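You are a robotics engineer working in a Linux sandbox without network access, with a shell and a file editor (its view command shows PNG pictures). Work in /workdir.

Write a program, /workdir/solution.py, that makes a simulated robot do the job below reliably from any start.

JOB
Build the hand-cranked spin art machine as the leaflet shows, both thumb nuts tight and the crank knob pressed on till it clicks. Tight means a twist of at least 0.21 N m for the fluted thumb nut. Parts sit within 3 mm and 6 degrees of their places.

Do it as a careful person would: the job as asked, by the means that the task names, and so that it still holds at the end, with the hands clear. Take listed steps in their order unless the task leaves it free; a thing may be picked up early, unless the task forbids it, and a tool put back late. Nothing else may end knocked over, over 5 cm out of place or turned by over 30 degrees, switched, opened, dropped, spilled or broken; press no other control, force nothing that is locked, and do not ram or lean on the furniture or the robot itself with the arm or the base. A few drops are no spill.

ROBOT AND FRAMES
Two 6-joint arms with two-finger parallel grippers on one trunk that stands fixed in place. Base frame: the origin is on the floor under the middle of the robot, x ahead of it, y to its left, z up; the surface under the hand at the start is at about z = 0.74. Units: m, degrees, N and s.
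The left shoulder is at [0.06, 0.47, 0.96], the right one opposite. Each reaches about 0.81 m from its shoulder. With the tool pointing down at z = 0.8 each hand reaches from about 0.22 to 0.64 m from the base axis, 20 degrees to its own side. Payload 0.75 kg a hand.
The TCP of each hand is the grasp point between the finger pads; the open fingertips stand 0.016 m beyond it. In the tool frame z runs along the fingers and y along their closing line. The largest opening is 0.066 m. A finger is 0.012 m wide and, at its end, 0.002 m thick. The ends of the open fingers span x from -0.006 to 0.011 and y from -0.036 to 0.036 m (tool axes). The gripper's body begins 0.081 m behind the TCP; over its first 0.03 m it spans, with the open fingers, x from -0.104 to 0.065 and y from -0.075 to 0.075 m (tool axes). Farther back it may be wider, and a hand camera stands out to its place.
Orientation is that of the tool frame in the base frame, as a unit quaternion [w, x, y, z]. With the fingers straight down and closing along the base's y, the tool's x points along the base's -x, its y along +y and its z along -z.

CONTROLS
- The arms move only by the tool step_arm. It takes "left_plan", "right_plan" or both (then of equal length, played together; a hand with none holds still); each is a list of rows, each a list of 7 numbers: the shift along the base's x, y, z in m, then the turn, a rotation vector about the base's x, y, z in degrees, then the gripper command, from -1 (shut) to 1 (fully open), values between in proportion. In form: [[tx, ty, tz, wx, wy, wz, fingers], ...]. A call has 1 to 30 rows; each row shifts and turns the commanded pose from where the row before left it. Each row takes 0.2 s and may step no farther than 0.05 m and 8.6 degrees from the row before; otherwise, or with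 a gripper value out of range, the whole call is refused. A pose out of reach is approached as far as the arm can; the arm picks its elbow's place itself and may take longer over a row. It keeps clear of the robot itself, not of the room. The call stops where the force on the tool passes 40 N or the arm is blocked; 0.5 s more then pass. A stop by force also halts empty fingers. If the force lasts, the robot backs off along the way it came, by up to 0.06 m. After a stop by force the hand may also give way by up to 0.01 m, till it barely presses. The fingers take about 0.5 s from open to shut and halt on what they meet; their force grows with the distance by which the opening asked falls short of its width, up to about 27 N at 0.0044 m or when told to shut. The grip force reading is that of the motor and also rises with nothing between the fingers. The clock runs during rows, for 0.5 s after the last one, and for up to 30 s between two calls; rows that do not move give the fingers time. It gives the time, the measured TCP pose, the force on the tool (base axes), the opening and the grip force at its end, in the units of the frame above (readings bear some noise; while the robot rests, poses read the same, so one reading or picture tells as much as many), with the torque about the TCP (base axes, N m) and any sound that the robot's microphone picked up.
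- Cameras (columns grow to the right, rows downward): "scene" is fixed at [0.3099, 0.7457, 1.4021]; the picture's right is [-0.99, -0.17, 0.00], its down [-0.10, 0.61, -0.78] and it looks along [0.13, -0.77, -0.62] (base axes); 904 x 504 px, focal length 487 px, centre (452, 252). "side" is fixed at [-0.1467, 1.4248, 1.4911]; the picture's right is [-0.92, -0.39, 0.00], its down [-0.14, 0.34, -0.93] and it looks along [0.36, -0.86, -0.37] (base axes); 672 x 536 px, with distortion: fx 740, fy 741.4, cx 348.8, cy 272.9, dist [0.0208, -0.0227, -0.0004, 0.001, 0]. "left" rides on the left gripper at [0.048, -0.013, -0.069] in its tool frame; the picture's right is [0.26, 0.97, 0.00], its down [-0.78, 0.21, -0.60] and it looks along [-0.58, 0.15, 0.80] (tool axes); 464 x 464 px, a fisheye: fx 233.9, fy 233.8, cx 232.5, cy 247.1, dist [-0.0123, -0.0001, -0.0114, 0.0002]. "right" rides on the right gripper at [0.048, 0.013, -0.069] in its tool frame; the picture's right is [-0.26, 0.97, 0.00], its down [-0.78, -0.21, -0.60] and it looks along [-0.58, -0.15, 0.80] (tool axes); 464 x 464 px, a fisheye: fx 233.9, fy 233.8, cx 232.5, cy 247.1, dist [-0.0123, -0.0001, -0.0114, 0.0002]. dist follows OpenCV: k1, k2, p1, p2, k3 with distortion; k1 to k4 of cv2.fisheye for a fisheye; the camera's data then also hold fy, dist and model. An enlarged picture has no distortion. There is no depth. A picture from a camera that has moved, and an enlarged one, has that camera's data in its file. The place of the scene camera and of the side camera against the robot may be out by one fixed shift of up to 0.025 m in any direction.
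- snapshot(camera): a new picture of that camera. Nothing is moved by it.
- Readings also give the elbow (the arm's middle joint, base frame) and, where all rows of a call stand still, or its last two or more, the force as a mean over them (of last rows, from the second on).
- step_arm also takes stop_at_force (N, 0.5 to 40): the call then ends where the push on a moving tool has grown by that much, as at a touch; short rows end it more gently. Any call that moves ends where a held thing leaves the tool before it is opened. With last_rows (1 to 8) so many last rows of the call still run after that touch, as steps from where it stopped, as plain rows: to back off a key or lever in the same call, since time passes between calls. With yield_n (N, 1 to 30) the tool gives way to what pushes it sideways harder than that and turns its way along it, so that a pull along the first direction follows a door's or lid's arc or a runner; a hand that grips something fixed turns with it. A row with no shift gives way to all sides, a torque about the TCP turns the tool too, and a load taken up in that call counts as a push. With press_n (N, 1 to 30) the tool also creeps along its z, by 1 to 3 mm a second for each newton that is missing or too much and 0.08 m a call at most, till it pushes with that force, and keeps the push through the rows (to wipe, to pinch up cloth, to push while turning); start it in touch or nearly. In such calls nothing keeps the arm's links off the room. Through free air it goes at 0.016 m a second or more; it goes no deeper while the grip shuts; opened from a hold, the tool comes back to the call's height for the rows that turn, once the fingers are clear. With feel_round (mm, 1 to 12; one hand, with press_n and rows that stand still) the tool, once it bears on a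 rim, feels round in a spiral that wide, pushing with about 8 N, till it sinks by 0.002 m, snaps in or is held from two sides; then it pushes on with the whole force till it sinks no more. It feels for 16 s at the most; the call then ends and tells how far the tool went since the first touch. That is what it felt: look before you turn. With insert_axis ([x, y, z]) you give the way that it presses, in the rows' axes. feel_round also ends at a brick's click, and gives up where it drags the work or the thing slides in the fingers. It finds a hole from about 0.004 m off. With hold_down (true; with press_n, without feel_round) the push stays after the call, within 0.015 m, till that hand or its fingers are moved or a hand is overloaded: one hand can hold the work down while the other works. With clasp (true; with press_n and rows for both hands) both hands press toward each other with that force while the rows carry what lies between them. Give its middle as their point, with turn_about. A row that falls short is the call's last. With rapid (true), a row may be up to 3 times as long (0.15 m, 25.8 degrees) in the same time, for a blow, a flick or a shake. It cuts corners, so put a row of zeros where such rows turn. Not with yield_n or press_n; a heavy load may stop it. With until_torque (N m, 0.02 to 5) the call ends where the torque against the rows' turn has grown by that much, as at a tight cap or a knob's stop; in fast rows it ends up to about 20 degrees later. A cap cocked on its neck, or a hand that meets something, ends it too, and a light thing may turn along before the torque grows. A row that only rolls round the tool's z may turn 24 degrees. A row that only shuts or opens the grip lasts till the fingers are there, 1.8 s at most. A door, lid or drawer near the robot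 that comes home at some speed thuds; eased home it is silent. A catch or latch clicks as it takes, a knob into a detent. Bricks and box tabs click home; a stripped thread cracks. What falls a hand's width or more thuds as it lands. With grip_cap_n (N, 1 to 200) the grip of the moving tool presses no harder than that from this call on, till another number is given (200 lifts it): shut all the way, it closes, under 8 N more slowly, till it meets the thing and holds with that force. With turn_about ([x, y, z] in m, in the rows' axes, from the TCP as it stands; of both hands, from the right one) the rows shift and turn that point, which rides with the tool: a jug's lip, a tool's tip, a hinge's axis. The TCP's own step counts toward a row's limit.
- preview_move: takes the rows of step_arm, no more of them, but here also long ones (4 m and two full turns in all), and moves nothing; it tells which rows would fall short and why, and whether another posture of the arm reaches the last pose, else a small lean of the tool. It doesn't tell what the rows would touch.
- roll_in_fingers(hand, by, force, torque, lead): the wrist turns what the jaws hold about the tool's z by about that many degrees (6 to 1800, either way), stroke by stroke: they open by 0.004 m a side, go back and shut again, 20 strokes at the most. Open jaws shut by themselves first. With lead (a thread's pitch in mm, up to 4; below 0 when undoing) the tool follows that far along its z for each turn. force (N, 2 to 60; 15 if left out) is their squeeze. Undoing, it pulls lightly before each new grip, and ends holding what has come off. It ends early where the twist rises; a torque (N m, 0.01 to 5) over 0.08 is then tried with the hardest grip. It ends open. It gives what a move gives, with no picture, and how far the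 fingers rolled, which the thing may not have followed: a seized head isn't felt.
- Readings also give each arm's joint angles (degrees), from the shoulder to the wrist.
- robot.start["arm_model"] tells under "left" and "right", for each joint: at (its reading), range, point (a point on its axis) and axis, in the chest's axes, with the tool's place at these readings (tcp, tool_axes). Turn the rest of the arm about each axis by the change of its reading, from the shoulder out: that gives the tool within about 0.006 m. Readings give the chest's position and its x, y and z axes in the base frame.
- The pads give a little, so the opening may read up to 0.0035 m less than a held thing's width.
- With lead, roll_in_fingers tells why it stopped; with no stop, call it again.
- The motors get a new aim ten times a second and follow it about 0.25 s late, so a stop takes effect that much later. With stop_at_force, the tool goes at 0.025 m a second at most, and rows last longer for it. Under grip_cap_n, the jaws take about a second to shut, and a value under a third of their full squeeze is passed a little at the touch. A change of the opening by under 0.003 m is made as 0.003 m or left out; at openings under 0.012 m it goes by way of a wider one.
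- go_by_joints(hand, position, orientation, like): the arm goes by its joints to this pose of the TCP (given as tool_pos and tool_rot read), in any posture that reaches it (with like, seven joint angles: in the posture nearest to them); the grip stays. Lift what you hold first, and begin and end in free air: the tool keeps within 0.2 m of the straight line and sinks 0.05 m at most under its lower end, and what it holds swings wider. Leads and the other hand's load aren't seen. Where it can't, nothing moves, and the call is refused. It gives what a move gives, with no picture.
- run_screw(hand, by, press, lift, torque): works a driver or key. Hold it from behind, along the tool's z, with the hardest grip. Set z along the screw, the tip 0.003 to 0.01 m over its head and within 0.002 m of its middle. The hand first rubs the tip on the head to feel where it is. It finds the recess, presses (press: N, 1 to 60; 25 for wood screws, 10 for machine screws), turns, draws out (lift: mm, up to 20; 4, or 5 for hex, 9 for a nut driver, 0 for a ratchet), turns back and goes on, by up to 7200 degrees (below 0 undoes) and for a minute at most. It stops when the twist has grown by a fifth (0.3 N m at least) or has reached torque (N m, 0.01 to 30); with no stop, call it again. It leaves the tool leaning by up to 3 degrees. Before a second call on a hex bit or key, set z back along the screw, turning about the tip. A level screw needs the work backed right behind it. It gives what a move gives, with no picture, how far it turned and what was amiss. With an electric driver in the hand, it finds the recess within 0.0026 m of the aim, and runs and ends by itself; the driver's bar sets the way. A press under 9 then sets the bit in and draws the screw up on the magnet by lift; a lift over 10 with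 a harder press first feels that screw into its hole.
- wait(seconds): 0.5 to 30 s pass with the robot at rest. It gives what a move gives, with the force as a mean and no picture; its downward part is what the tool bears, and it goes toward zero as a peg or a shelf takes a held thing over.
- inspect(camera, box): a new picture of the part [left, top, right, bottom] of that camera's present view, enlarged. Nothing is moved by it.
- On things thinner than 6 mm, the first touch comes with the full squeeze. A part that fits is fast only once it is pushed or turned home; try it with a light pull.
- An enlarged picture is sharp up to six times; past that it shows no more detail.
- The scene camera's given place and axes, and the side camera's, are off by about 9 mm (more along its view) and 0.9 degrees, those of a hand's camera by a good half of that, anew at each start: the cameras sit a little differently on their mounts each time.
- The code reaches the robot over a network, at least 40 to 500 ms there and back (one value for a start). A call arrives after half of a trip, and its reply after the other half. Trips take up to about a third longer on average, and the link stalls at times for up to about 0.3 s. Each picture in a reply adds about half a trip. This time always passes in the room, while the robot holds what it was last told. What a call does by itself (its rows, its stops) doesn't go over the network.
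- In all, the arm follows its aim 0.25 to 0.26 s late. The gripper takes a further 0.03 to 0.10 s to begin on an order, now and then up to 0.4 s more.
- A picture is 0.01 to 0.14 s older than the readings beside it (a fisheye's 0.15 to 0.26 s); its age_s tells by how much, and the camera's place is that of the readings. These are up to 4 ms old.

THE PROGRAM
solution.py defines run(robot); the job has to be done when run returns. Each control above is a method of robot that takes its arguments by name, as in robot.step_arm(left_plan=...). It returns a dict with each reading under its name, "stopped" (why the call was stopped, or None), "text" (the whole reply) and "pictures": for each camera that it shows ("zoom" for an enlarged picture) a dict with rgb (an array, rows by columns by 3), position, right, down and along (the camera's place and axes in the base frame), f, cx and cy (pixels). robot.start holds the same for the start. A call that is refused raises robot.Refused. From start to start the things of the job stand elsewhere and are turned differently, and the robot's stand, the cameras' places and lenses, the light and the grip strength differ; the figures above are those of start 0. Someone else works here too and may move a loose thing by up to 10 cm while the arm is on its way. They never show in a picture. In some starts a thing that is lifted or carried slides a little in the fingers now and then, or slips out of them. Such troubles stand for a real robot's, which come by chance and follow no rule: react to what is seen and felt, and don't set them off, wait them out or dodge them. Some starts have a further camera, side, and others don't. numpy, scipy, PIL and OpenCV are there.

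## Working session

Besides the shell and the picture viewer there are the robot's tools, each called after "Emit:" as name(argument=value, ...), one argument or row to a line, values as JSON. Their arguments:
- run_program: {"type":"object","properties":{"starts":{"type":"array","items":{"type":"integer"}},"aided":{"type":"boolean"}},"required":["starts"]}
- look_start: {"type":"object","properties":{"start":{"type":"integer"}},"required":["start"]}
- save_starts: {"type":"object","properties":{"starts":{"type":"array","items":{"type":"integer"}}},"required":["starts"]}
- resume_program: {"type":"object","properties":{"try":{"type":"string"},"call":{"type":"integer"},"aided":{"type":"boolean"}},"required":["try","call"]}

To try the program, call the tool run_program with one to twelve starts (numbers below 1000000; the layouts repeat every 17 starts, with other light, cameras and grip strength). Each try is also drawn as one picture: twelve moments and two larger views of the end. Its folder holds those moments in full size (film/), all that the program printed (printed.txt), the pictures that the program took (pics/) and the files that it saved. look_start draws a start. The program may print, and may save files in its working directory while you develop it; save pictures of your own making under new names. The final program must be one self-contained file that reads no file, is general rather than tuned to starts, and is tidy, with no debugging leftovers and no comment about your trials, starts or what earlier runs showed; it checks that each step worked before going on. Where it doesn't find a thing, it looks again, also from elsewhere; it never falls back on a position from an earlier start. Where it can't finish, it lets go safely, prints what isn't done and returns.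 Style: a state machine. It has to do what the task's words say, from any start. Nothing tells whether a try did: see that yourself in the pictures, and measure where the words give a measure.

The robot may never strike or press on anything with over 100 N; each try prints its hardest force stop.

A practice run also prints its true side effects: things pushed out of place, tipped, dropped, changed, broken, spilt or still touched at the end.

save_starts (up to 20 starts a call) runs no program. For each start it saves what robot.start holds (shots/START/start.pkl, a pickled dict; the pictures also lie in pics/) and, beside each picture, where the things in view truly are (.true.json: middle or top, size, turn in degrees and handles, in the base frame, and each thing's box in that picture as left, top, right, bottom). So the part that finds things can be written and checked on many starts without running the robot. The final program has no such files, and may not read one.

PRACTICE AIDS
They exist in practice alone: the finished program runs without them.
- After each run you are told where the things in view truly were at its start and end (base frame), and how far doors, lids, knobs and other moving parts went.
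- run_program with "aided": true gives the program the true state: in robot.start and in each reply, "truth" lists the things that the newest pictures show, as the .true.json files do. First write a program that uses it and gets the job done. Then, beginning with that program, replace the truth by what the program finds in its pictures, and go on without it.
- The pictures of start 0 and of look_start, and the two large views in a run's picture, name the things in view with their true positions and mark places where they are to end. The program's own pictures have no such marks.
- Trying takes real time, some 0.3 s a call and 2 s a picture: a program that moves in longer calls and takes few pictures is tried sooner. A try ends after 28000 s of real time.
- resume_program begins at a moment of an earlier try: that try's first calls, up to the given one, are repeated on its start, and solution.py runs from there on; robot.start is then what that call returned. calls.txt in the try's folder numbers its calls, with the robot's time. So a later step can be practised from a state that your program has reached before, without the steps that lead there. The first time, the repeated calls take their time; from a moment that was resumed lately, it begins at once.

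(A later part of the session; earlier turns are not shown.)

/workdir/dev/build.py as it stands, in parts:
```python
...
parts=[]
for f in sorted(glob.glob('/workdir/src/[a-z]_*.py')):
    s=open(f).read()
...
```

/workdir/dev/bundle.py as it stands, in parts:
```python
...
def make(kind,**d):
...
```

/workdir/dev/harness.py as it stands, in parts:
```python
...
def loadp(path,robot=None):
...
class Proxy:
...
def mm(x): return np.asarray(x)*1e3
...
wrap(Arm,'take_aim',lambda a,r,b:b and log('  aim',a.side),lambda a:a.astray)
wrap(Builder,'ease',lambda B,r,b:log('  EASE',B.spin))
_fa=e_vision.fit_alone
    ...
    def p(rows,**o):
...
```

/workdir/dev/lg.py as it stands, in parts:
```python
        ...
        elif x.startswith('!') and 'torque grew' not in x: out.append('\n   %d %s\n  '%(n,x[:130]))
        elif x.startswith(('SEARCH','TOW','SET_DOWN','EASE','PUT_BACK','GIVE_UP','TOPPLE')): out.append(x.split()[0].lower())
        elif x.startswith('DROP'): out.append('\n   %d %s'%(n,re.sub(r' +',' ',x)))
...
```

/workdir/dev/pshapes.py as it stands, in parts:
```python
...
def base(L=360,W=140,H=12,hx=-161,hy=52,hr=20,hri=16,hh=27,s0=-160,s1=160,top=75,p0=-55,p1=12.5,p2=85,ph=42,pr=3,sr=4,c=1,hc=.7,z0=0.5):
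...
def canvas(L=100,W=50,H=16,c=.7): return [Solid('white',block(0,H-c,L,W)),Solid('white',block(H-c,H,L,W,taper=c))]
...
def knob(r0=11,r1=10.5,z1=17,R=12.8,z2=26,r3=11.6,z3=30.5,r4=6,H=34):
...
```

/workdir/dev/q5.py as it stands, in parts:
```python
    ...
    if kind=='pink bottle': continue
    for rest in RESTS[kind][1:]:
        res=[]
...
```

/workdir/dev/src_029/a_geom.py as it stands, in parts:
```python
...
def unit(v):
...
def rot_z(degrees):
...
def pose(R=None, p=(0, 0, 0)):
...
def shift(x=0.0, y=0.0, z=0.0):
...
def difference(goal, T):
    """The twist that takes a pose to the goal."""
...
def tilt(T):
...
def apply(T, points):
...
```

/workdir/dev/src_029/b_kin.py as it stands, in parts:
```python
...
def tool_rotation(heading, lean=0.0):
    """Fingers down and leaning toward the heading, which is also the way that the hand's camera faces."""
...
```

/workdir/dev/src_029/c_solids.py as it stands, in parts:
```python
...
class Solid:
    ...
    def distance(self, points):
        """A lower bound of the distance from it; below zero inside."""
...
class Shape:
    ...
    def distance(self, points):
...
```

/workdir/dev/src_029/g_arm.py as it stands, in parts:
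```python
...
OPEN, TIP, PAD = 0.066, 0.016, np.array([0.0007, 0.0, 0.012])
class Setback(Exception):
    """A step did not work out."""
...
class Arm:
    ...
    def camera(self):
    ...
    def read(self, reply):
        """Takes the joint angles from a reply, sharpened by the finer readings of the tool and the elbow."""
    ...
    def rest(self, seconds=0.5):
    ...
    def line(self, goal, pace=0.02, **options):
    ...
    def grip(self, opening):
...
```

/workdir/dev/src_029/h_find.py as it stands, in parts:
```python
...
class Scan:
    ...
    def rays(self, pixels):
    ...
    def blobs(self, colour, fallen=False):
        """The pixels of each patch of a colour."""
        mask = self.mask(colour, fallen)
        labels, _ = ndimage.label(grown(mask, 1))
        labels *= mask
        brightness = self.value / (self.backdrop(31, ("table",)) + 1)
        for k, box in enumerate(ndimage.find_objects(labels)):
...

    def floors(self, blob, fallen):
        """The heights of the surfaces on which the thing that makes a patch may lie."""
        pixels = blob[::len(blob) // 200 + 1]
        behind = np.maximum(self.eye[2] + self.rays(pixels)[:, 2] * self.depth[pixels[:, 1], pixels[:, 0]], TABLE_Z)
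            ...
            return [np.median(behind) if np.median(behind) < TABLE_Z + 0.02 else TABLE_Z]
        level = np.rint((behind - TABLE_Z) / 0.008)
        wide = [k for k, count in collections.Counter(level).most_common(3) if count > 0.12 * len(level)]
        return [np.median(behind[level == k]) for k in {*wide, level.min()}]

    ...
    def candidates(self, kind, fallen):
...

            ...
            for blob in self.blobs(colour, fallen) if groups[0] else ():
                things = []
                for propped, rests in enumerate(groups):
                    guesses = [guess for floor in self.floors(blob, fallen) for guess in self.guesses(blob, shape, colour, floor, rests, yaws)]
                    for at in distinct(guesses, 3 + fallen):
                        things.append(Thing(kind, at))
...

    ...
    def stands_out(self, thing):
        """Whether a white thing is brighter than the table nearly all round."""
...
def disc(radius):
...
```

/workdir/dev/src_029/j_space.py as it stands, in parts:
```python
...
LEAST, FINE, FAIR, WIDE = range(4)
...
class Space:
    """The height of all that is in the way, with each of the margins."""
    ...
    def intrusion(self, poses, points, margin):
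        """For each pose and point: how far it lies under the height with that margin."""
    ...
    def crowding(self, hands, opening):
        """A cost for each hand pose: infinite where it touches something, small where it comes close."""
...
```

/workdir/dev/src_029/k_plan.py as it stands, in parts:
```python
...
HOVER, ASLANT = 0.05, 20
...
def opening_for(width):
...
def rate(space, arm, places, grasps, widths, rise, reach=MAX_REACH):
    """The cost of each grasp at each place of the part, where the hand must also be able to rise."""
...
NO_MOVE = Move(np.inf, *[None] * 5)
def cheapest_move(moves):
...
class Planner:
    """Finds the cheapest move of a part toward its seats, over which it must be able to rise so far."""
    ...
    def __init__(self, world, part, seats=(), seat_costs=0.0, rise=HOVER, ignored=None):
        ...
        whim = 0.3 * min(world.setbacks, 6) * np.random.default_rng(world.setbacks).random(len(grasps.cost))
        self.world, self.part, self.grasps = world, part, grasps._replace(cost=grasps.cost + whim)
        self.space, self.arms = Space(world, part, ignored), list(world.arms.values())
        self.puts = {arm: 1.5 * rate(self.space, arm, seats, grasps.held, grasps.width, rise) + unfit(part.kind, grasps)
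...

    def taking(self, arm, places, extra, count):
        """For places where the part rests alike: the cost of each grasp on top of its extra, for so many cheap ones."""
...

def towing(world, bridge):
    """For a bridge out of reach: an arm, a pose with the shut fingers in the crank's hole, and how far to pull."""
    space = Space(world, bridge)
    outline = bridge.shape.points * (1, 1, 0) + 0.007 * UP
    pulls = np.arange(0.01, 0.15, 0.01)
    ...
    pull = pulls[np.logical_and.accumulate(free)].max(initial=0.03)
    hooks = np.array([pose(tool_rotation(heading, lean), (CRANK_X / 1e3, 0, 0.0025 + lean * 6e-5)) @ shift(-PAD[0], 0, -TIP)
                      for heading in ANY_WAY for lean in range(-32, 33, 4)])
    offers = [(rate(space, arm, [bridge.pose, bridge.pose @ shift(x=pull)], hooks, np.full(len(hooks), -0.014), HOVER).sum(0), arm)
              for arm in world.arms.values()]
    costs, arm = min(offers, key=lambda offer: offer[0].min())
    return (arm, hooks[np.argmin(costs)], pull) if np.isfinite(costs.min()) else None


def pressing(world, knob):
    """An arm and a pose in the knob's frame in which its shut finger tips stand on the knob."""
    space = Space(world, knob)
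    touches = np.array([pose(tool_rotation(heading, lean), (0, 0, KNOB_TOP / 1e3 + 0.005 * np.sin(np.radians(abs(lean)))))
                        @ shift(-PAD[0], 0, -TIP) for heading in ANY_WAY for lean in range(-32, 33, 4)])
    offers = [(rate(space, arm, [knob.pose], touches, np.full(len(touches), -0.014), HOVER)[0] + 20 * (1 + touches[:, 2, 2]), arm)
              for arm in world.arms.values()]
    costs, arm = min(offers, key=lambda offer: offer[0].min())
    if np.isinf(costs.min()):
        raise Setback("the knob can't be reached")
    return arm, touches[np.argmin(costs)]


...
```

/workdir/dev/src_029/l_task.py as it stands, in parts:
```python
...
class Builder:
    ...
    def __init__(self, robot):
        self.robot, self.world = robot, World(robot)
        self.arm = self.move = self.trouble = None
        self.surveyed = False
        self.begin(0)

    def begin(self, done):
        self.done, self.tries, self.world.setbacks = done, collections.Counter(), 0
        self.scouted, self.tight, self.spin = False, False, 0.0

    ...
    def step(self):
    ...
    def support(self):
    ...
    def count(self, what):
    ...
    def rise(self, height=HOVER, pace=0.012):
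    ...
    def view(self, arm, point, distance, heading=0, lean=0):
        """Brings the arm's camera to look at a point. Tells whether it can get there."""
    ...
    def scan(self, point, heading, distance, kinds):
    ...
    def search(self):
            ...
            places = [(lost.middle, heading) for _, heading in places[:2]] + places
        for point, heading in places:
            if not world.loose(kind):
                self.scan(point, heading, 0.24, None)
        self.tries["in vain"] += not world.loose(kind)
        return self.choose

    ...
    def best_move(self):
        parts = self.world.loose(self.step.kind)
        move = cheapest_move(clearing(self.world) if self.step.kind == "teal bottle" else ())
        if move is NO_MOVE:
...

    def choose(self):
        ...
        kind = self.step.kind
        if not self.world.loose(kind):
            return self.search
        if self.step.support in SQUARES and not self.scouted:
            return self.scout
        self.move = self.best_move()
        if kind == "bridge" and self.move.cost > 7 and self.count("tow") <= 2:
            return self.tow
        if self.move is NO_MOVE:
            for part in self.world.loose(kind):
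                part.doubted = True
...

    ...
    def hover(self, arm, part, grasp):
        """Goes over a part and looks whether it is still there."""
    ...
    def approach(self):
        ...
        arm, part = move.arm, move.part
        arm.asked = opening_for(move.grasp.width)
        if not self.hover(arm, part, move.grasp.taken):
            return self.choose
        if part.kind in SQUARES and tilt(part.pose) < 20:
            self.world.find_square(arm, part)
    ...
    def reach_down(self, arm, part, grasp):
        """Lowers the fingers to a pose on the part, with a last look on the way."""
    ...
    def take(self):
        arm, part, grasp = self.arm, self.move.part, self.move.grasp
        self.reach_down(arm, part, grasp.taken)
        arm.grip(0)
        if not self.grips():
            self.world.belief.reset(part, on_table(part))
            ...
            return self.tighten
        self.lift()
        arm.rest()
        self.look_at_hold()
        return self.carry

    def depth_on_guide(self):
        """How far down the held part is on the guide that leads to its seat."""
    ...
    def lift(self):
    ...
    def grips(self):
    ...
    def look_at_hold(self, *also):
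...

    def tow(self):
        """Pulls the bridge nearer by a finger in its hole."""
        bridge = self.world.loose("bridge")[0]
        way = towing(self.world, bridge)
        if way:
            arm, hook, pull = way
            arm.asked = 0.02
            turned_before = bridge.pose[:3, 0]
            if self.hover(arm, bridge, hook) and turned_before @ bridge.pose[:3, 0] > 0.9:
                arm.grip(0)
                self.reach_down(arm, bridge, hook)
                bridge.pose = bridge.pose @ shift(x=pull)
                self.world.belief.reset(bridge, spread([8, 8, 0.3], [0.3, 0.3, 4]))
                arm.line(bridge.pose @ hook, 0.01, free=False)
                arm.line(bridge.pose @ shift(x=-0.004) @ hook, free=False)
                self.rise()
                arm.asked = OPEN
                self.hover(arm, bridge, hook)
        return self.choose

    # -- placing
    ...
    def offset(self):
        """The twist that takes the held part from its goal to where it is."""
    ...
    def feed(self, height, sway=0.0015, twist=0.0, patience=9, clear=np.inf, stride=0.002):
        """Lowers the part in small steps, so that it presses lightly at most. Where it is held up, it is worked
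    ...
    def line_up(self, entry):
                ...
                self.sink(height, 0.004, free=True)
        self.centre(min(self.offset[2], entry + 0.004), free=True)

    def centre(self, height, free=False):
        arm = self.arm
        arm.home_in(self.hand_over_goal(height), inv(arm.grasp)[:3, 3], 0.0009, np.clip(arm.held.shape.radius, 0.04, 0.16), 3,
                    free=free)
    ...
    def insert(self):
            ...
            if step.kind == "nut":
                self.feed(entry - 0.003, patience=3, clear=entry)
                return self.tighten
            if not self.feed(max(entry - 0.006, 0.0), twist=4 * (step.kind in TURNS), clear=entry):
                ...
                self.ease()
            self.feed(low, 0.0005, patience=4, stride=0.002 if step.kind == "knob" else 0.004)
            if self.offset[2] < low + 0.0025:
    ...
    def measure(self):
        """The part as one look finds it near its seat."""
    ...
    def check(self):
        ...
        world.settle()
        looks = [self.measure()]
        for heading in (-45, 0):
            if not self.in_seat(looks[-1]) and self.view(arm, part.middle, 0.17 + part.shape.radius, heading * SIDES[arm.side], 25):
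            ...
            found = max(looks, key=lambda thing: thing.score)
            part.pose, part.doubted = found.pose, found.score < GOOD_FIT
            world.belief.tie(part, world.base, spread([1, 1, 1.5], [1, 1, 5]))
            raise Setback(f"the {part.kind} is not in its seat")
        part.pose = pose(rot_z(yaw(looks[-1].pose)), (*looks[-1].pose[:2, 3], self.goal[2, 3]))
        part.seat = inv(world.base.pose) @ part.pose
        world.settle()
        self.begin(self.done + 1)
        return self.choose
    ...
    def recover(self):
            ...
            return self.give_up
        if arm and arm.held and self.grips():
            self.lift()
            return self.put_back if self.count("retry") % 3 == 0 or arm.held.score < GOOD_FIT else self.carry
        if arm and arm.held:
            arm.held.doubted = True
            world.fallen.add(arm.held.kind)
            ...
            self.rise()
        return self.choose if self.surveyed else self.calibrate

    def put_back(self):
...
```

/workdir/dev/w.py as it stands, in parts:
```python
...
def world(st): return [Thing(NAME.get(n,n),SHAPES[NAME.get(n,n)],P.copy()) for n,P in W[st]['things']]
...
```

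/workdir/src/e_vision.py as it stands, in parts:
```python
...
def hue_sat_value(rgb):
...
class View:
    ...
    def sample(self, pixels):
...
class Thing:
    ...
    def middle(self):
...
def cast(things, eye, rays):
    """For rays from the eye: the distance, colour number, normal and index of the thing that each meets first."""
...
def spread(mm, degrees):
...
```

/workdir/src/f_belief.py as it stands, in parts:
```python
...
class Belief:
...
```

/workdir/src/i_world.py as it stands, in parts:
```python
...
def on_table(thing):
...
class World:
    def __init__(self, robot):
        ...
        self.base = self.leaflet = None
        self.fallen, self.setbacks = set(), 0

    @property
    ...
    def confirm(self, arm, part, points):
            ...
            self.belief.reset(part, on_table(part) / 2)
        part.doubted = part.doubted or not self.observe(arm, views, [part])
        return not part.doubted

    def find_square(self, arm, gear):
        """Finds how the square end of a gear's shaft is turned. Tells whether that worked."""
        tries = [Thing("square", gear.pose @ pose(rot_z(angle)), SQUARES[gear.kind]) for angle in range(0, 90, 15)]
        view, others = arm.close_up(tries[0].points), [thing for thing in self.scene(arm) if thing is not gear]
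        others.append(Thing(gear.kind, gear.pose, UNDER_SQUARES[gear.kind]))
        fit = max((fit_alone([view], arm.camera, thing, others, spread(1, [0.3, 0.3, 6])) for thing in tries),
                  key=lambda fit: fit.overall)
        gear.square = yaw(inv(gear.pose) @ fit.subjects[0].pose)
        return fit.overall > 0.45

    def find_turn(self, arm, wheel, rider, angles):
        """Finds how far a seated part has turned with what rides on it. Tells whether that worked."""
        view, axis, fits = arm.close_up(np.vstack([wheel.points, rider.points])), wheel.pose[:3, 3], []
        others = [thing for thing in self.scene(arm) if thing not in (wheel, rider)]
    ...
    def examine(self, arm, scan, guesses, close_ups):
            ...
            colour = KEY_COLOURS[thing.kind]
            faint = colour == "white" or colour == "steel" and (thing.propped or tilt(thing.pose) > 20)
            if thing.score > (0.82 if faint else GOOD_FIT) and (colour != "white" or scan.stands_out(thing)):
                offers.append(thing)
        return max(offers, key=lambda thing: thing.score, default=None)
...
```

```bash
cd /workdir; python3 - <<'E'
def edit(path,*pairs):
    t=open('/workdir/src/'+path).read()
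    for a,b in pairs:
        assert t.count(a)==1,(path,a,t.count(a))
        t=t.replace(a,b)
    open('/workdir/src/'+path,'w').write(t)

edit('h_find.py',
('''        mask = self.mask(colour, fallen)
        labels, _''','''        mask = self.mask(colour, fallen)
        if colour == "steel":
            mask = cv2.morphologyEx(np.uint8(mask), cv2.MORPH_OPEN, disc(3)) > 0
        labels, _'''),
('''    def floors(self, blob, fallen):
        """The heights of the surfaces on which the thing that makes a patch may lie."""
''','''    def floors(self, blob, fallen, tall):
        """The heights of the surfaces on which a thing may lie that makes a patch so high over its foot."""
'''),
('''        level = np.rint((behind - TABLE_Z) / 0.008)
''','''        rays, eye = self.rays(pixels), self.eye - tall * UP
        behind = np.maximum(np.r_[behind, eye[2] + rays[:, 2] * cast(self.things, eye, rays)[0]], TABLE_Z)
        level = np.rint((behind - TABLE_Z) / 0.008)
'''),
('''                things = []
                for propped, rests in enumerate(groups):
                    guesses = [guess for floor in self.floors(blob, fallen) for guess in self.guesses(blob, shape, colour, floor, rests, yaws)]
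''','''                things, floors = [], self.floors(blob, fallen, apply(groups[0][0], shape.centre)[2])
                for propped, rests in enumerate(groups):
                    guesses = [guess for floor in floors for guess in self.guesses(blob, shape, colour, floor, rests, yaws)]
'''))

edit('i_world.py',
('''        self.fallen, self.setbacks = set(), 0
''','''        self.fallen, self.setbacks, self.shunned = set(), 0, []
'''),
('''        part.doubted = part.doubted or not self.observe(arm, views, [part])
        return not part.doubted
''','''        part.doubted = part.doubted or not self.observe(arm, views, [part])
        if part.kind == "canvas" and not part.doubted:
            self.find_face(arm, part)
        return not part.doubted

    def find_face(self, arm, canvas):
        """The back of the canvas has a wooden rim. Turns the canvas's pose over if it shows the wrong face."""
        facing = unit(arm.camera[:3, 3] - canvas.middle) @ canvas.pose[:3, 2]
        rim = [(x, y, 0.016 * (facing > 0)) for x in np.linspace(-0.045, 0.045, 10) for y in (-0.0205, 0.0205)]
        pixels = arm.pixels(apply(canvas.pose, np.array(rim)))
        hue, sat, _ = hue_sat_value(arm.view.sample(pixels[None]))
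        wooden = np.mean((sat > 0.2) & (np.abs(hue - 40) < 20))
        if abs(facing) > 0.4 and (wooden > 0.3 if facing > 0 else wooden < 0.1):
            canvas.pose = canvas.pose @ pose(rot([np.pi, 0, 0]), (0, 0, 0.016))
            self.belief.reset(canvas, on_table(canvas) / 2)
'''),
('''            faint = colour == "white" or colour == "steel" and (thing.propped or tilt(thing.pose) > 20)
            if thing.score > (0.82 if faint else GOOD_FIT) and (colour != "white" or scan.stands_out(thing)):
''','''            least = 0.82 if colour == "white" else 0.7 if colour == "steel" and tilt(thing.pose) > 10 else GOOD_FIT
            if thing.score > least and thing.points[:, 2].min() > TABLE_Z - 0.005 and (colour != "white" or scan.stands_out(thing)):
'''))

edit('k_plan.py',
('''        self.world, self.part, self.grasps = world, part, grasps._replace(cost=grasps.cost + whim)
''','''        for hand in world.shunned:
            apart = (part.pose @ grasps.taken - hand)[:, :3] * (1, 1, 1, 20)
            whim += 4 * (np.linalg.norm(apart, axis=(1, 2)) < 0.7)
        self.world, self.part, self.grasps = world, part, grasps._replace(cost=grasps.cost + whim)
'''),
('''def towing(world, bridge):
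    """For a bridge out of reach: an arm, a pose with the shut fingers in the crank's hole, and how far to pull."""
    space = Space(world, bridge)
''','''def touching(world, space, places, rise=0.0, lean_cost=0.0):
    """The cost, the arm and the hand's pose in a frame, with the shut finger tips at its origin in each of its places."""
    touches = np.array([pose(tool_rotation(heading, lean), rise * np.sin(np.radians(abs(lean))) * UP) @ shift(-PAD[0], 0, -TIP)
                        for heading in ANY_WAY for lean in range(-32, 33, 4)])
    offers = [(rate(space, arm, places, touches, np.full(len(touches), -0.014), HOVER).sum(0) + lean_cost * (1 + touches[:, 2, 2]), arm)
              for arm in world.arms.values()]
    costs, arm = min(offers, key=lambda offer: offer[0].min())
    return costs.min(), arm, touches[np.argmin(costs)]


def towing(world, bridge):
    """For a bridge out of reach: an arm, a pose with the shut fingers in the crank's hole, and the shift to make."""
    space = Space(world, bridge)
'''),
('''    hooks = np.array([pose(tool_rotation(heading, lean), (CRANK_X / 1e3, 0, 0.0025 + lean * 6e-5)) @ shift(-PAD[0], 0, -TIP)
                      for heading in ANY_WAY for lean in range(-32, 33, 4)])
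    offers = [(rate(space, arm, [bridge.pose, bridge.pose @ shift(x=pull)], hooks, np.full(len(hooks), -0.014), HOVER).sum(0), arm)
              for arm in world.arms.values()]
    costs, arm = min(offers, key=lambda offer: offer[0].min())
    return (arm, hooks[np.argmin(costs)], pull) if np.isfinite(costs.min()) else None
''','''    hole = shift(CRANK_X / 1e3, 0, 0.0025)
    cost, arm, hook = touching(world, space, [bridge.pose @ hole, bridge.pose @ shift(x=pull) @ hole], 0.0035)
    return (arm, hole @ hook, pull * bridge.pose[:3, 0]) if np.isfinite(cost) else None


def shoving(world, part):
    """For a part that can't be gripped: an arm, a pose of the shut fingers behind it, and a shift into the open."""
    planner, whole, points = Planner(world, part), Space(world), part.points[::len(part.points) // 200 + 1]
    near = [thing for thing in world.certain
            if thing is not part and np.linalg.norm(thing.middle - part.middle) < thing.shape.radius + part.shape.radius + 0.13]

    def gap(slide):
        return min([0.002, *(thing.shape.distance(apply(inv(thing.pose), points + slide)).min() for thing in near)])
    slides, least = [], gap(0) - 0.002
    for angle in ANY_WAY:
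        steps = np.outer(np.arange(0.01, 0.125, 0.01), rot_z(angle)[:, 0])
        slides += list(itertools.takewhile(lambda slide: gap(slide) > least, steps))[2::3]
    if not slides:
        return None
    ends = [shift(*slide) @ part.pose for slide in slides]
    costs = np.min([planner.taking(arm, ends, 0, 80).min(1) for arm in planner.arms], 0) + 10 * np.linalg.norm(slides, axis=1)
    offers = [(np.inf, None)]
    for k in np.argsort(costs)[:min(np.isfinite(costs).sum(), 20)]:
        way = unit(slides[k])
        tips = part.middle + np.outer(np.arange(-part.shape.radius - 0.02, part.shape.radius, 0.004), way)
        tips[:, 2] += whole.intrusion(np.eye(4)[None], tips, FAIR)[0] - 0.002
        walls = np.min([part.shape.distance(apply(inv(part.pose), tips + ahead * way + 0.003 * UP))
                        for ahead in np.arange(0.01, 0.017, 0.002)], 0) < 0
        for tip in tips[walls][:2]:
            cost, arm, touch = touching(world, planner.space, [shift(*tip + share * slides[k]) for share in (0, 0.5, 1.1)], 0.004, 10)
            hand = shift(*tip) @ touch
            cost += costs[k] + whole.crowding(hand[None], 0.0)[0] / 3
            offers.append((cost, (arm, inv(part.pose) @ hand, slides[k] + 0.008 * way)))
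    return min(offers, key=lambda offer: offer[0])[1]
'''),
('''    space = Space(world, knob)
    touches = np.array([pose(tool_rotation(heading, lean), (0, 0, KNOB_TOP / 1e3 + 0.005 * np.sin(np.radians(abs(lean)))))
                        @ shift(-PAD[0], 0, -TIP) for heading in ANY_WAY for lean in range(-32, 33, 4)])
    offers = [(rate(space, arm, [knob.pose], touches, np.full(len(touches), -0.014), HOVER)[0] + 20 * (1 + touches[:, 2, 2]), arm)
              for arm in world.arms.values()]
    costs, arm = min(offers, key=lambda offer: offer[0].min())
    if np.isinf(costs.min()):
        raise Setback("the knob can't be reached")
    return arm, touches[np.argmin(costs)]
''','''    top = shift(z=KNOB_TOP / 1e3)
    cost, arm, touch = touching(world, Space(world, knob), [knob.pose @ top], 0.005, 20)
    if np.isinf(cost):
        raise Setback("the knob can't be reached")
    return arm, top @ touch
'''))

edit('l_task.py',
('''        self.done, self.tries, self.world.setbacks = done, collections.Counter(), 0
''','''        self.done, self.tries, self.world.setbacks, self.world.shunned = done, collections.Counter(), 0, []
'''),
('''        for point, heading in places:
            if not world.loose(kind):
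                self.scan(point, heading, 0.24, None)
''','''        known = len(world.loose(kind))
        for point, heading in places:
            if len(world.loose(kind)) <= known:
                self.scan(point, heading, 0.24, None)
'''),
('''        parts = self.world.loose(self.step.kind)
        move = cheapest_move(''','''        parts, seat = self.world.loose(self.step.kind), apply(self.support.pose, np.array(self.step.seat) / 1e3)
        parts = [part for part in parts if np.linalg.norm((part.middle - seat)[:2]) < 0.04] or parts
        move = cheapest_move('''),
('''        if not self.world.loose(kind):
            return self.search
''','''        lost = kind in self.world.fallen and kind in self.world.missing()
        if not self.world.loose(kind) or lost and not self.tries["search"]:
            return self.search
'''),
('''        if kind == "bridge" and self.move.cost > 7 and self.count("tow") <= 2:
            return self.tow
        if self.move is NO_MOVE:
''','''        part = self.world.loose(kind)[0]
        if kind == "bridge" and self.move.cost > 7 and self.count("tow") <= 2 and self.push(part, towing(self.world, part)):
            return self.choose
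        if self.move is NO_MOVE and self.count("shove") % 3 and self.push(part, shoving(self.world, part)):
            return self.choose
        if self.move is NO_MOVE:
'''),
('''        arm.asked = opening_for(move.grasp.width)
        if not self.hover(arm, part, move.grasp.taken):
            return self.choose
''','''        arm.asked, self.attempt = opening_for(move.grasp.width), part.pose @ move.grasp.taken
        if not self.hover(arm, part, move.grasp.taken):
            return self.choose
'''),
('''        arm, part, grasp = self.arm, self.move.part, self.move.grasp
        self.reach_down(arm, part, grasp.taken)
''','''        arm, part, grasp = self.arm, self.move.part, self.move.grasp
        self.attempt = part.pose @ grasp.taken
        self.reach_down(arm, part, grasp.taken)
'''),
('''        self.arm = self.move = self.trouble = None
''','''        self.arm = self.move = self.attempt = self.trouble = None
'''),
('''        self.lift()
        arm.rest()
        self.look_at_hold()
        return self.carry
''','''        self.lift()
        arm.rest()
        self.look_at_hold()
        self.attempt = None
        return self.carry
'''),
('''    def tow(self):
        """Pulls the bridge nearer by a finger in its hole."""
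        bridge = self.world.loose("bridge")[0]
        way = towing(self.world, bridge)
        if way:
            arm, hook, pull = way
            arm.asked = 0.02
            turned_before = bridge.pose[:3, 0]
            if self.hover(arm, bridge, hook) and turned_before @ bridge.pose[:3, 0] > 0.9:
                arm.grip(0)
                self.reach_down(arm, bridge, hook)
                bridge.pose = bridge.pose @ shift(x=pull)
                self.world.belief.reset(bridge, spread([8, 8, 0.3], [0.3, 0.3, 4]))
                arm.line(bridge.pose @ hook, 0.01, free=False)
                arm.line(bridge.pose @ shift(x=-0.004) @ hook, free=False)
                self.rise()
                arm.asked = OPEN
                self.hover(arm, bridge, hook)
        return self.choose
''','''    def push(self, part, way):
        """Slides a part over the table with the shut fingers. Tells whether there was a way to try."""
        if not way:
            return False
        (arm, touch, slide), before = way, part.pose
        arm.asked = 0.02
        if self.hover(arm, part, touch) and np.linalg.norm(difference(part.pose, before)[3:]) < 0.4:
            arm.grip(0)
            self.reach_down(arm, part, touch)
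            part.pose = shift(*slide) @ part.pose
            self.world.belief.reset(part, spread([8, 8, 0.3], [0.3, 0.3, 4]))
            with contextlib.suppress(Stopped):
                arm.line(part.pose @ touch, 0.005, free=False, stop_at_force=28)
            arm.line(shift(*-0.004 * unit(slide)) @ arm.hand, free=False)
            self.rise()
            arm.asked = OPEN
            self.hover(arm, part, touch)
        return True
'''),
('''        self.centre(min(self.offset[2], entry + 0.004), free=True)
''','''        self.centre(min(self.offset[2], entry + 0.004), free=True)
        if np.linalg.norm(self.offset[:2]) > 0.004:
            self.tries["retry"] += 1
            raise Setback(f"the {arm.held.kind} can't be brought over its seat")
'''),
('''                self.feed(entry - 0.003, patience=3, clear=entry)
''','''                for patience in (3, 7):
                    if self.offset[2] > entry - 0.001:
                        self.feed(entry - 0.003, patience=patience, clear=entry)
'''),
('''            self.feed(low, 0.0005, patience=4, stride''','''            self.feed(low, 0.0005, 4 * ("gear" in step.kind), patience=4, stride'''),
('''        looks = [self.measure()]
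''','''        last_known, looks = part.pose, [self.measure()]
'''),
('''            part.pose, part.doubted = found.pose, found.score < GOOD_FIT
''','''            part.doubted = found.score < GOOD_FIT
            part.pose = last_known if part.doubted else found.pose
            world.fallen.add(part.kind)
'''),
('''        part.seat = inv(world.base.pose) @ part.pose
        world.settle()
''','''        part.seat, part.doubted = inv(world.base.pose) @ part.pose, False
        world.settle()
'''),
('''        if arm and arm.held and self.grips():
            self.lift()
            return self.put_back if self.count("retry") % 3 == 0 or arm.held.score < GOOD_FIT else self.carry
        if arm and arm.held:
''','''        if self.attempt is not None:
            world.shunned, self.attempt = [*world.shunned, self.attempt], None
        if arm and arm.held and self.grips():
            self.lift()
            if self.count("retry") < 3 and arm.held.score > GOOD_FIT:
                return self.carry
            self.tries["retry"] = 0
            return self.put_back
        over_seat = arm and arm.held and self.move.spot is None and np.linalg.norm(self.offset[:2]) < 0.06
        if arm and arm.held:
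'''),
('''        return self.choose if self.surveyed else self.calibrate
''','''        return self.check if over_seat else self.choose if self.surveyed else self.calibrate
'''))
E
sed -i "s/wrap(Builder,'ease'/wrap(Builder,'push',lambda B,r,b,p,w:log('  PUSH',p.kind,w and (w[0].side,mm(w[2]),'lean %.0f'%(180-tilt(p.pose@w[1])),p.doubted)))\nwrap(Builder,'ease'/" dev/harness.py; sed -i "s/'GIVE_UP','TOPPLE'/'GIVE_UP','TOPPLE','PUSH'/" dev/lg.py
cd dev; cat > q7.py <<'E'
"""shoving on logged states: q7.py start:n ..."""
from harness import *
import harness,glob
harness.log=lambda *a:None
for a in sys.argv[1:]:
    s,n=a.split(':'); B,name=loadp('/workdir/runs/%s_start%s/ck/%s.pkl'%(os.environ.get('RUN','029'),s,n)); W=B.world; W.shunned=[]; p=W.loose(B.step.kind)[0]
    t0=time.time(); m=B.best_move(); t1=time.time(); w=shoving(W,p)
    print(a,p.kind,mm(p.middle),'cost %.1f %.1fs'%(m.cost,t1-t0),w and (w[0].side,mm(w[2]),'tip',mm(apply(p.pose@w[1],(0,0,TIP))),'lean %.0f'%(180-tilt(p.pose@w[1]))),'%.1fs'%(time.time()-t1))
    if w: p.pose=shift(*w[2])@p.pose; print('   then %.1f'%B.best_move().cost)
E
python3 q7.py 47:1017 48:1072 44:1037 45:1274 42:599; python3 q5.py canvas
```

```text
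47:1017 cradle [344.6  44.2 752. ] cost inf 0.4s ('right', array([-49. , -84.9,   0. ]), 'tip', array([334. ,  24.9, 761. ]), 'lean 12') 2.9s
   then 3.0
48:1072 canvas [ 538.7 -202.4  754.6] cost inf 0.2s None 1.3s
44:1037 pink bottle [350.4 119.5 769.3] cost inf 1.9s ('left', array([-58.9, -34. ,   0. ]), 'tip', array([372.6, 131.6, 775.7]), 'lean 16') 2.2s
   then 18.0
45:1274 knob [189.4  23.2 751.8] cost 12.3 4.2s None 1.5s
42:599 bridge [500.9 -85.7 740. ] cost inf 1.9s None 1.0s
canvas 90 ['via40:0/50(12.2)T', 'via40:0/50(12.3)T', 'via40:0/50(12.2)T', 'via40:0/50(12.4)T']
```

```bash
cd /workdir/dev; cat > q8.py <<'E'
from harness import *
import harness
harness.log=lambda *a:None
B,name=loadp('/workdir/runs/029_start48/ck/1072.pkl'); W=B.world; W.shunned=[]; p=W.loose('canvas')[0]
print(p.pose,mm(W.base.pose[:3,3]),yaw(W.base.pose),[(t.kind,mm(t.middle)) for t in W.things if t.kind in('leaflet','stand')])
for fix in(0,1):
  if fix: p.pose=pose(rot_z(yaw(p.pose)),(*p.middle[:2],TABLE_Z))
  pl=Planner(W,p)
  for a in range(0,360,45):
    ends=[shift(*d*rot_z(a)[:,0])@p.pose for d in(.03,.06,.09,.12)]
    print(a,np.min([pl.taking(arm,ends,0,80).min(1) for arm in pl.arms],0),end='; ')
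  w=shoving(W,p); print(w and w[2])
E
python3 q8.py; sed -i 's/for rest in RESTS\[kind\]\[1:\]:/for rest in RESTS[kind][1:]+[pose(rot([np.pi,0,0]),(0,0,.016))]*(kind=="canvas"):/' q5.py; python3 q5.py canvas
```

```text
[[-0.2  1.  -0.   0.5]
 [-1.  -0.2  0.1 -0.2]
 [ 0.1  0.   1.   0.7]
 [ 0.   0.   0.   1. ]] [ 436.8 -107.8  740.4] -90.53596889898228 [('leaflet', array([731.5, -56.4, 874.2])), ('stand', array([793.2, -54.9, 744.3]))]
0 [0.4 0.5 2.3 inf]; 45 [0.8 0.7 1.1 inf]; 90 [inf inf inf inf]; 135 [inf inf inf inf]; 180 [inf inf inf inf]; 225 [inf inf inf inf]; 270 [inf inf inf 0.6]; 315 [0.6 0.2 0.2 0.6]; None
0 [0.3 0.4 3.7 inf]; 45 [1.  0.4 1.1 7.2]; 90 [inf inf inf inf]; 135 [inf inf inf inf]; 180 [inf inf inf inf]; 225 [inf inf inf inf]; 270 [inf inf inf 0.2]; 315 [0.9 0.1 0.4 0.6]; None
canvas 90 ['via40:0/50(12.2)T', 'via40:0/50(12.3)T', 'via40:0/50(12.2)T', 'via40:0/50(12.4)T']
canvas 180 ['NONE', 'NONE', 'NONE', 'NONE']
```

```bash
cd /workdir; ls; cat ctl.json 2>/dev/null || cat dev/ctl.json; wc -l src/*.py; ls runs | tail -20
```

```text
dev
pics
runs
shots
solution.py
src
start0
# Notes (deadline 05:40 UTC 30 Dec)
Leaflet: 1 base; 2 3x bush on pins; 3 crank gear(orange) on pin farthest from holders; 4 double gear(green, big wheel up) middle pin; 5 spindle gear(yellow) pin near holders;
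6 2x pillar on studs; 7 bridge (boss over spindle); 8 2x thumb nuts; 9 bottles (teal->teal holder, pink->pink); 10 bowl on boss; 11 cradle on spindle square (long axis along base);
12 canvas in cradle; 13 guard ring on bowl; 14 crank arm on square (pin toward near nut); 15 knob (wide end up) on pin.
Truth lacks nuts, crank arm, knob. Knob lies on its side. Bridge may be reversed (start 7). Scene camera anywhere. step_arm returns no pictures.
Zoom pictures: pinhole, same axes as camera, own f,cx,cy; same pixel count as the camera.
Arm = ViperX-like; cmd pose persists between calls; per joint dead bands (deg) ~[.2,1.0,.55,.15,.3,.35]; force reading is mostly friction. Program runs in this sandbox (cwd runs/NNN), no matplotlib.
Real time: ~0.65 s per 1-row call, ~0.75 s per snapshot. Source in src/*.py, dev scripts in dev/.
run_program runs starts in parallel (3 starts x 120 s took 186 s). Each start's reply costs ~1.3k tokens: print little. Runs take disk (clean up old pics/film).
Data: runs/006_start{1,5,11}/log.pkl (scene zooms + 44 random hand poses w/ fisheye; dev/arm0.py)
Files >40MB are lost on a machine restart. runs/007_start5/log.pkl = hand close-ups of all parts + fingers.
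{"setbacks":6,"searches":3,"nonuts":0,"drops":{"40":[0,8,0.7],"41":[0,8,0.7],"42":[3,8,0.9],"43":[6,10,0.9],"44":[9,12,0.9],"45":[11,18,0.8],"46":[13,18,0.8],"47":[14,18,0.9],"48":[14,18,0.9],"49":[16,18,1],"50":[17,18,1],"36":[18,18,0]}}
   100 src/a_geom.py
    54 src/b_kin.py
   175 src/c_solids.py
   114 src/d_parts.py
   317 src/e_vision.py
    93 src/f_belief.py
   271 src/g_arm.py
   211 src/h_find.py
   250 src/i_world.py
   108 src/j_space.py
   361 src/k_plan.py
   667 src/l_task.py
  2721 total
026_start18
026_start22
026_start26
026_start28
026_start37
027_start19
027_start21
028_start19
029_start36
029_start40
029_start41
029_start42
029_start43
029_start44
029_start45
029_start46
029_start47
029_start48
029_start49
029_start50
```

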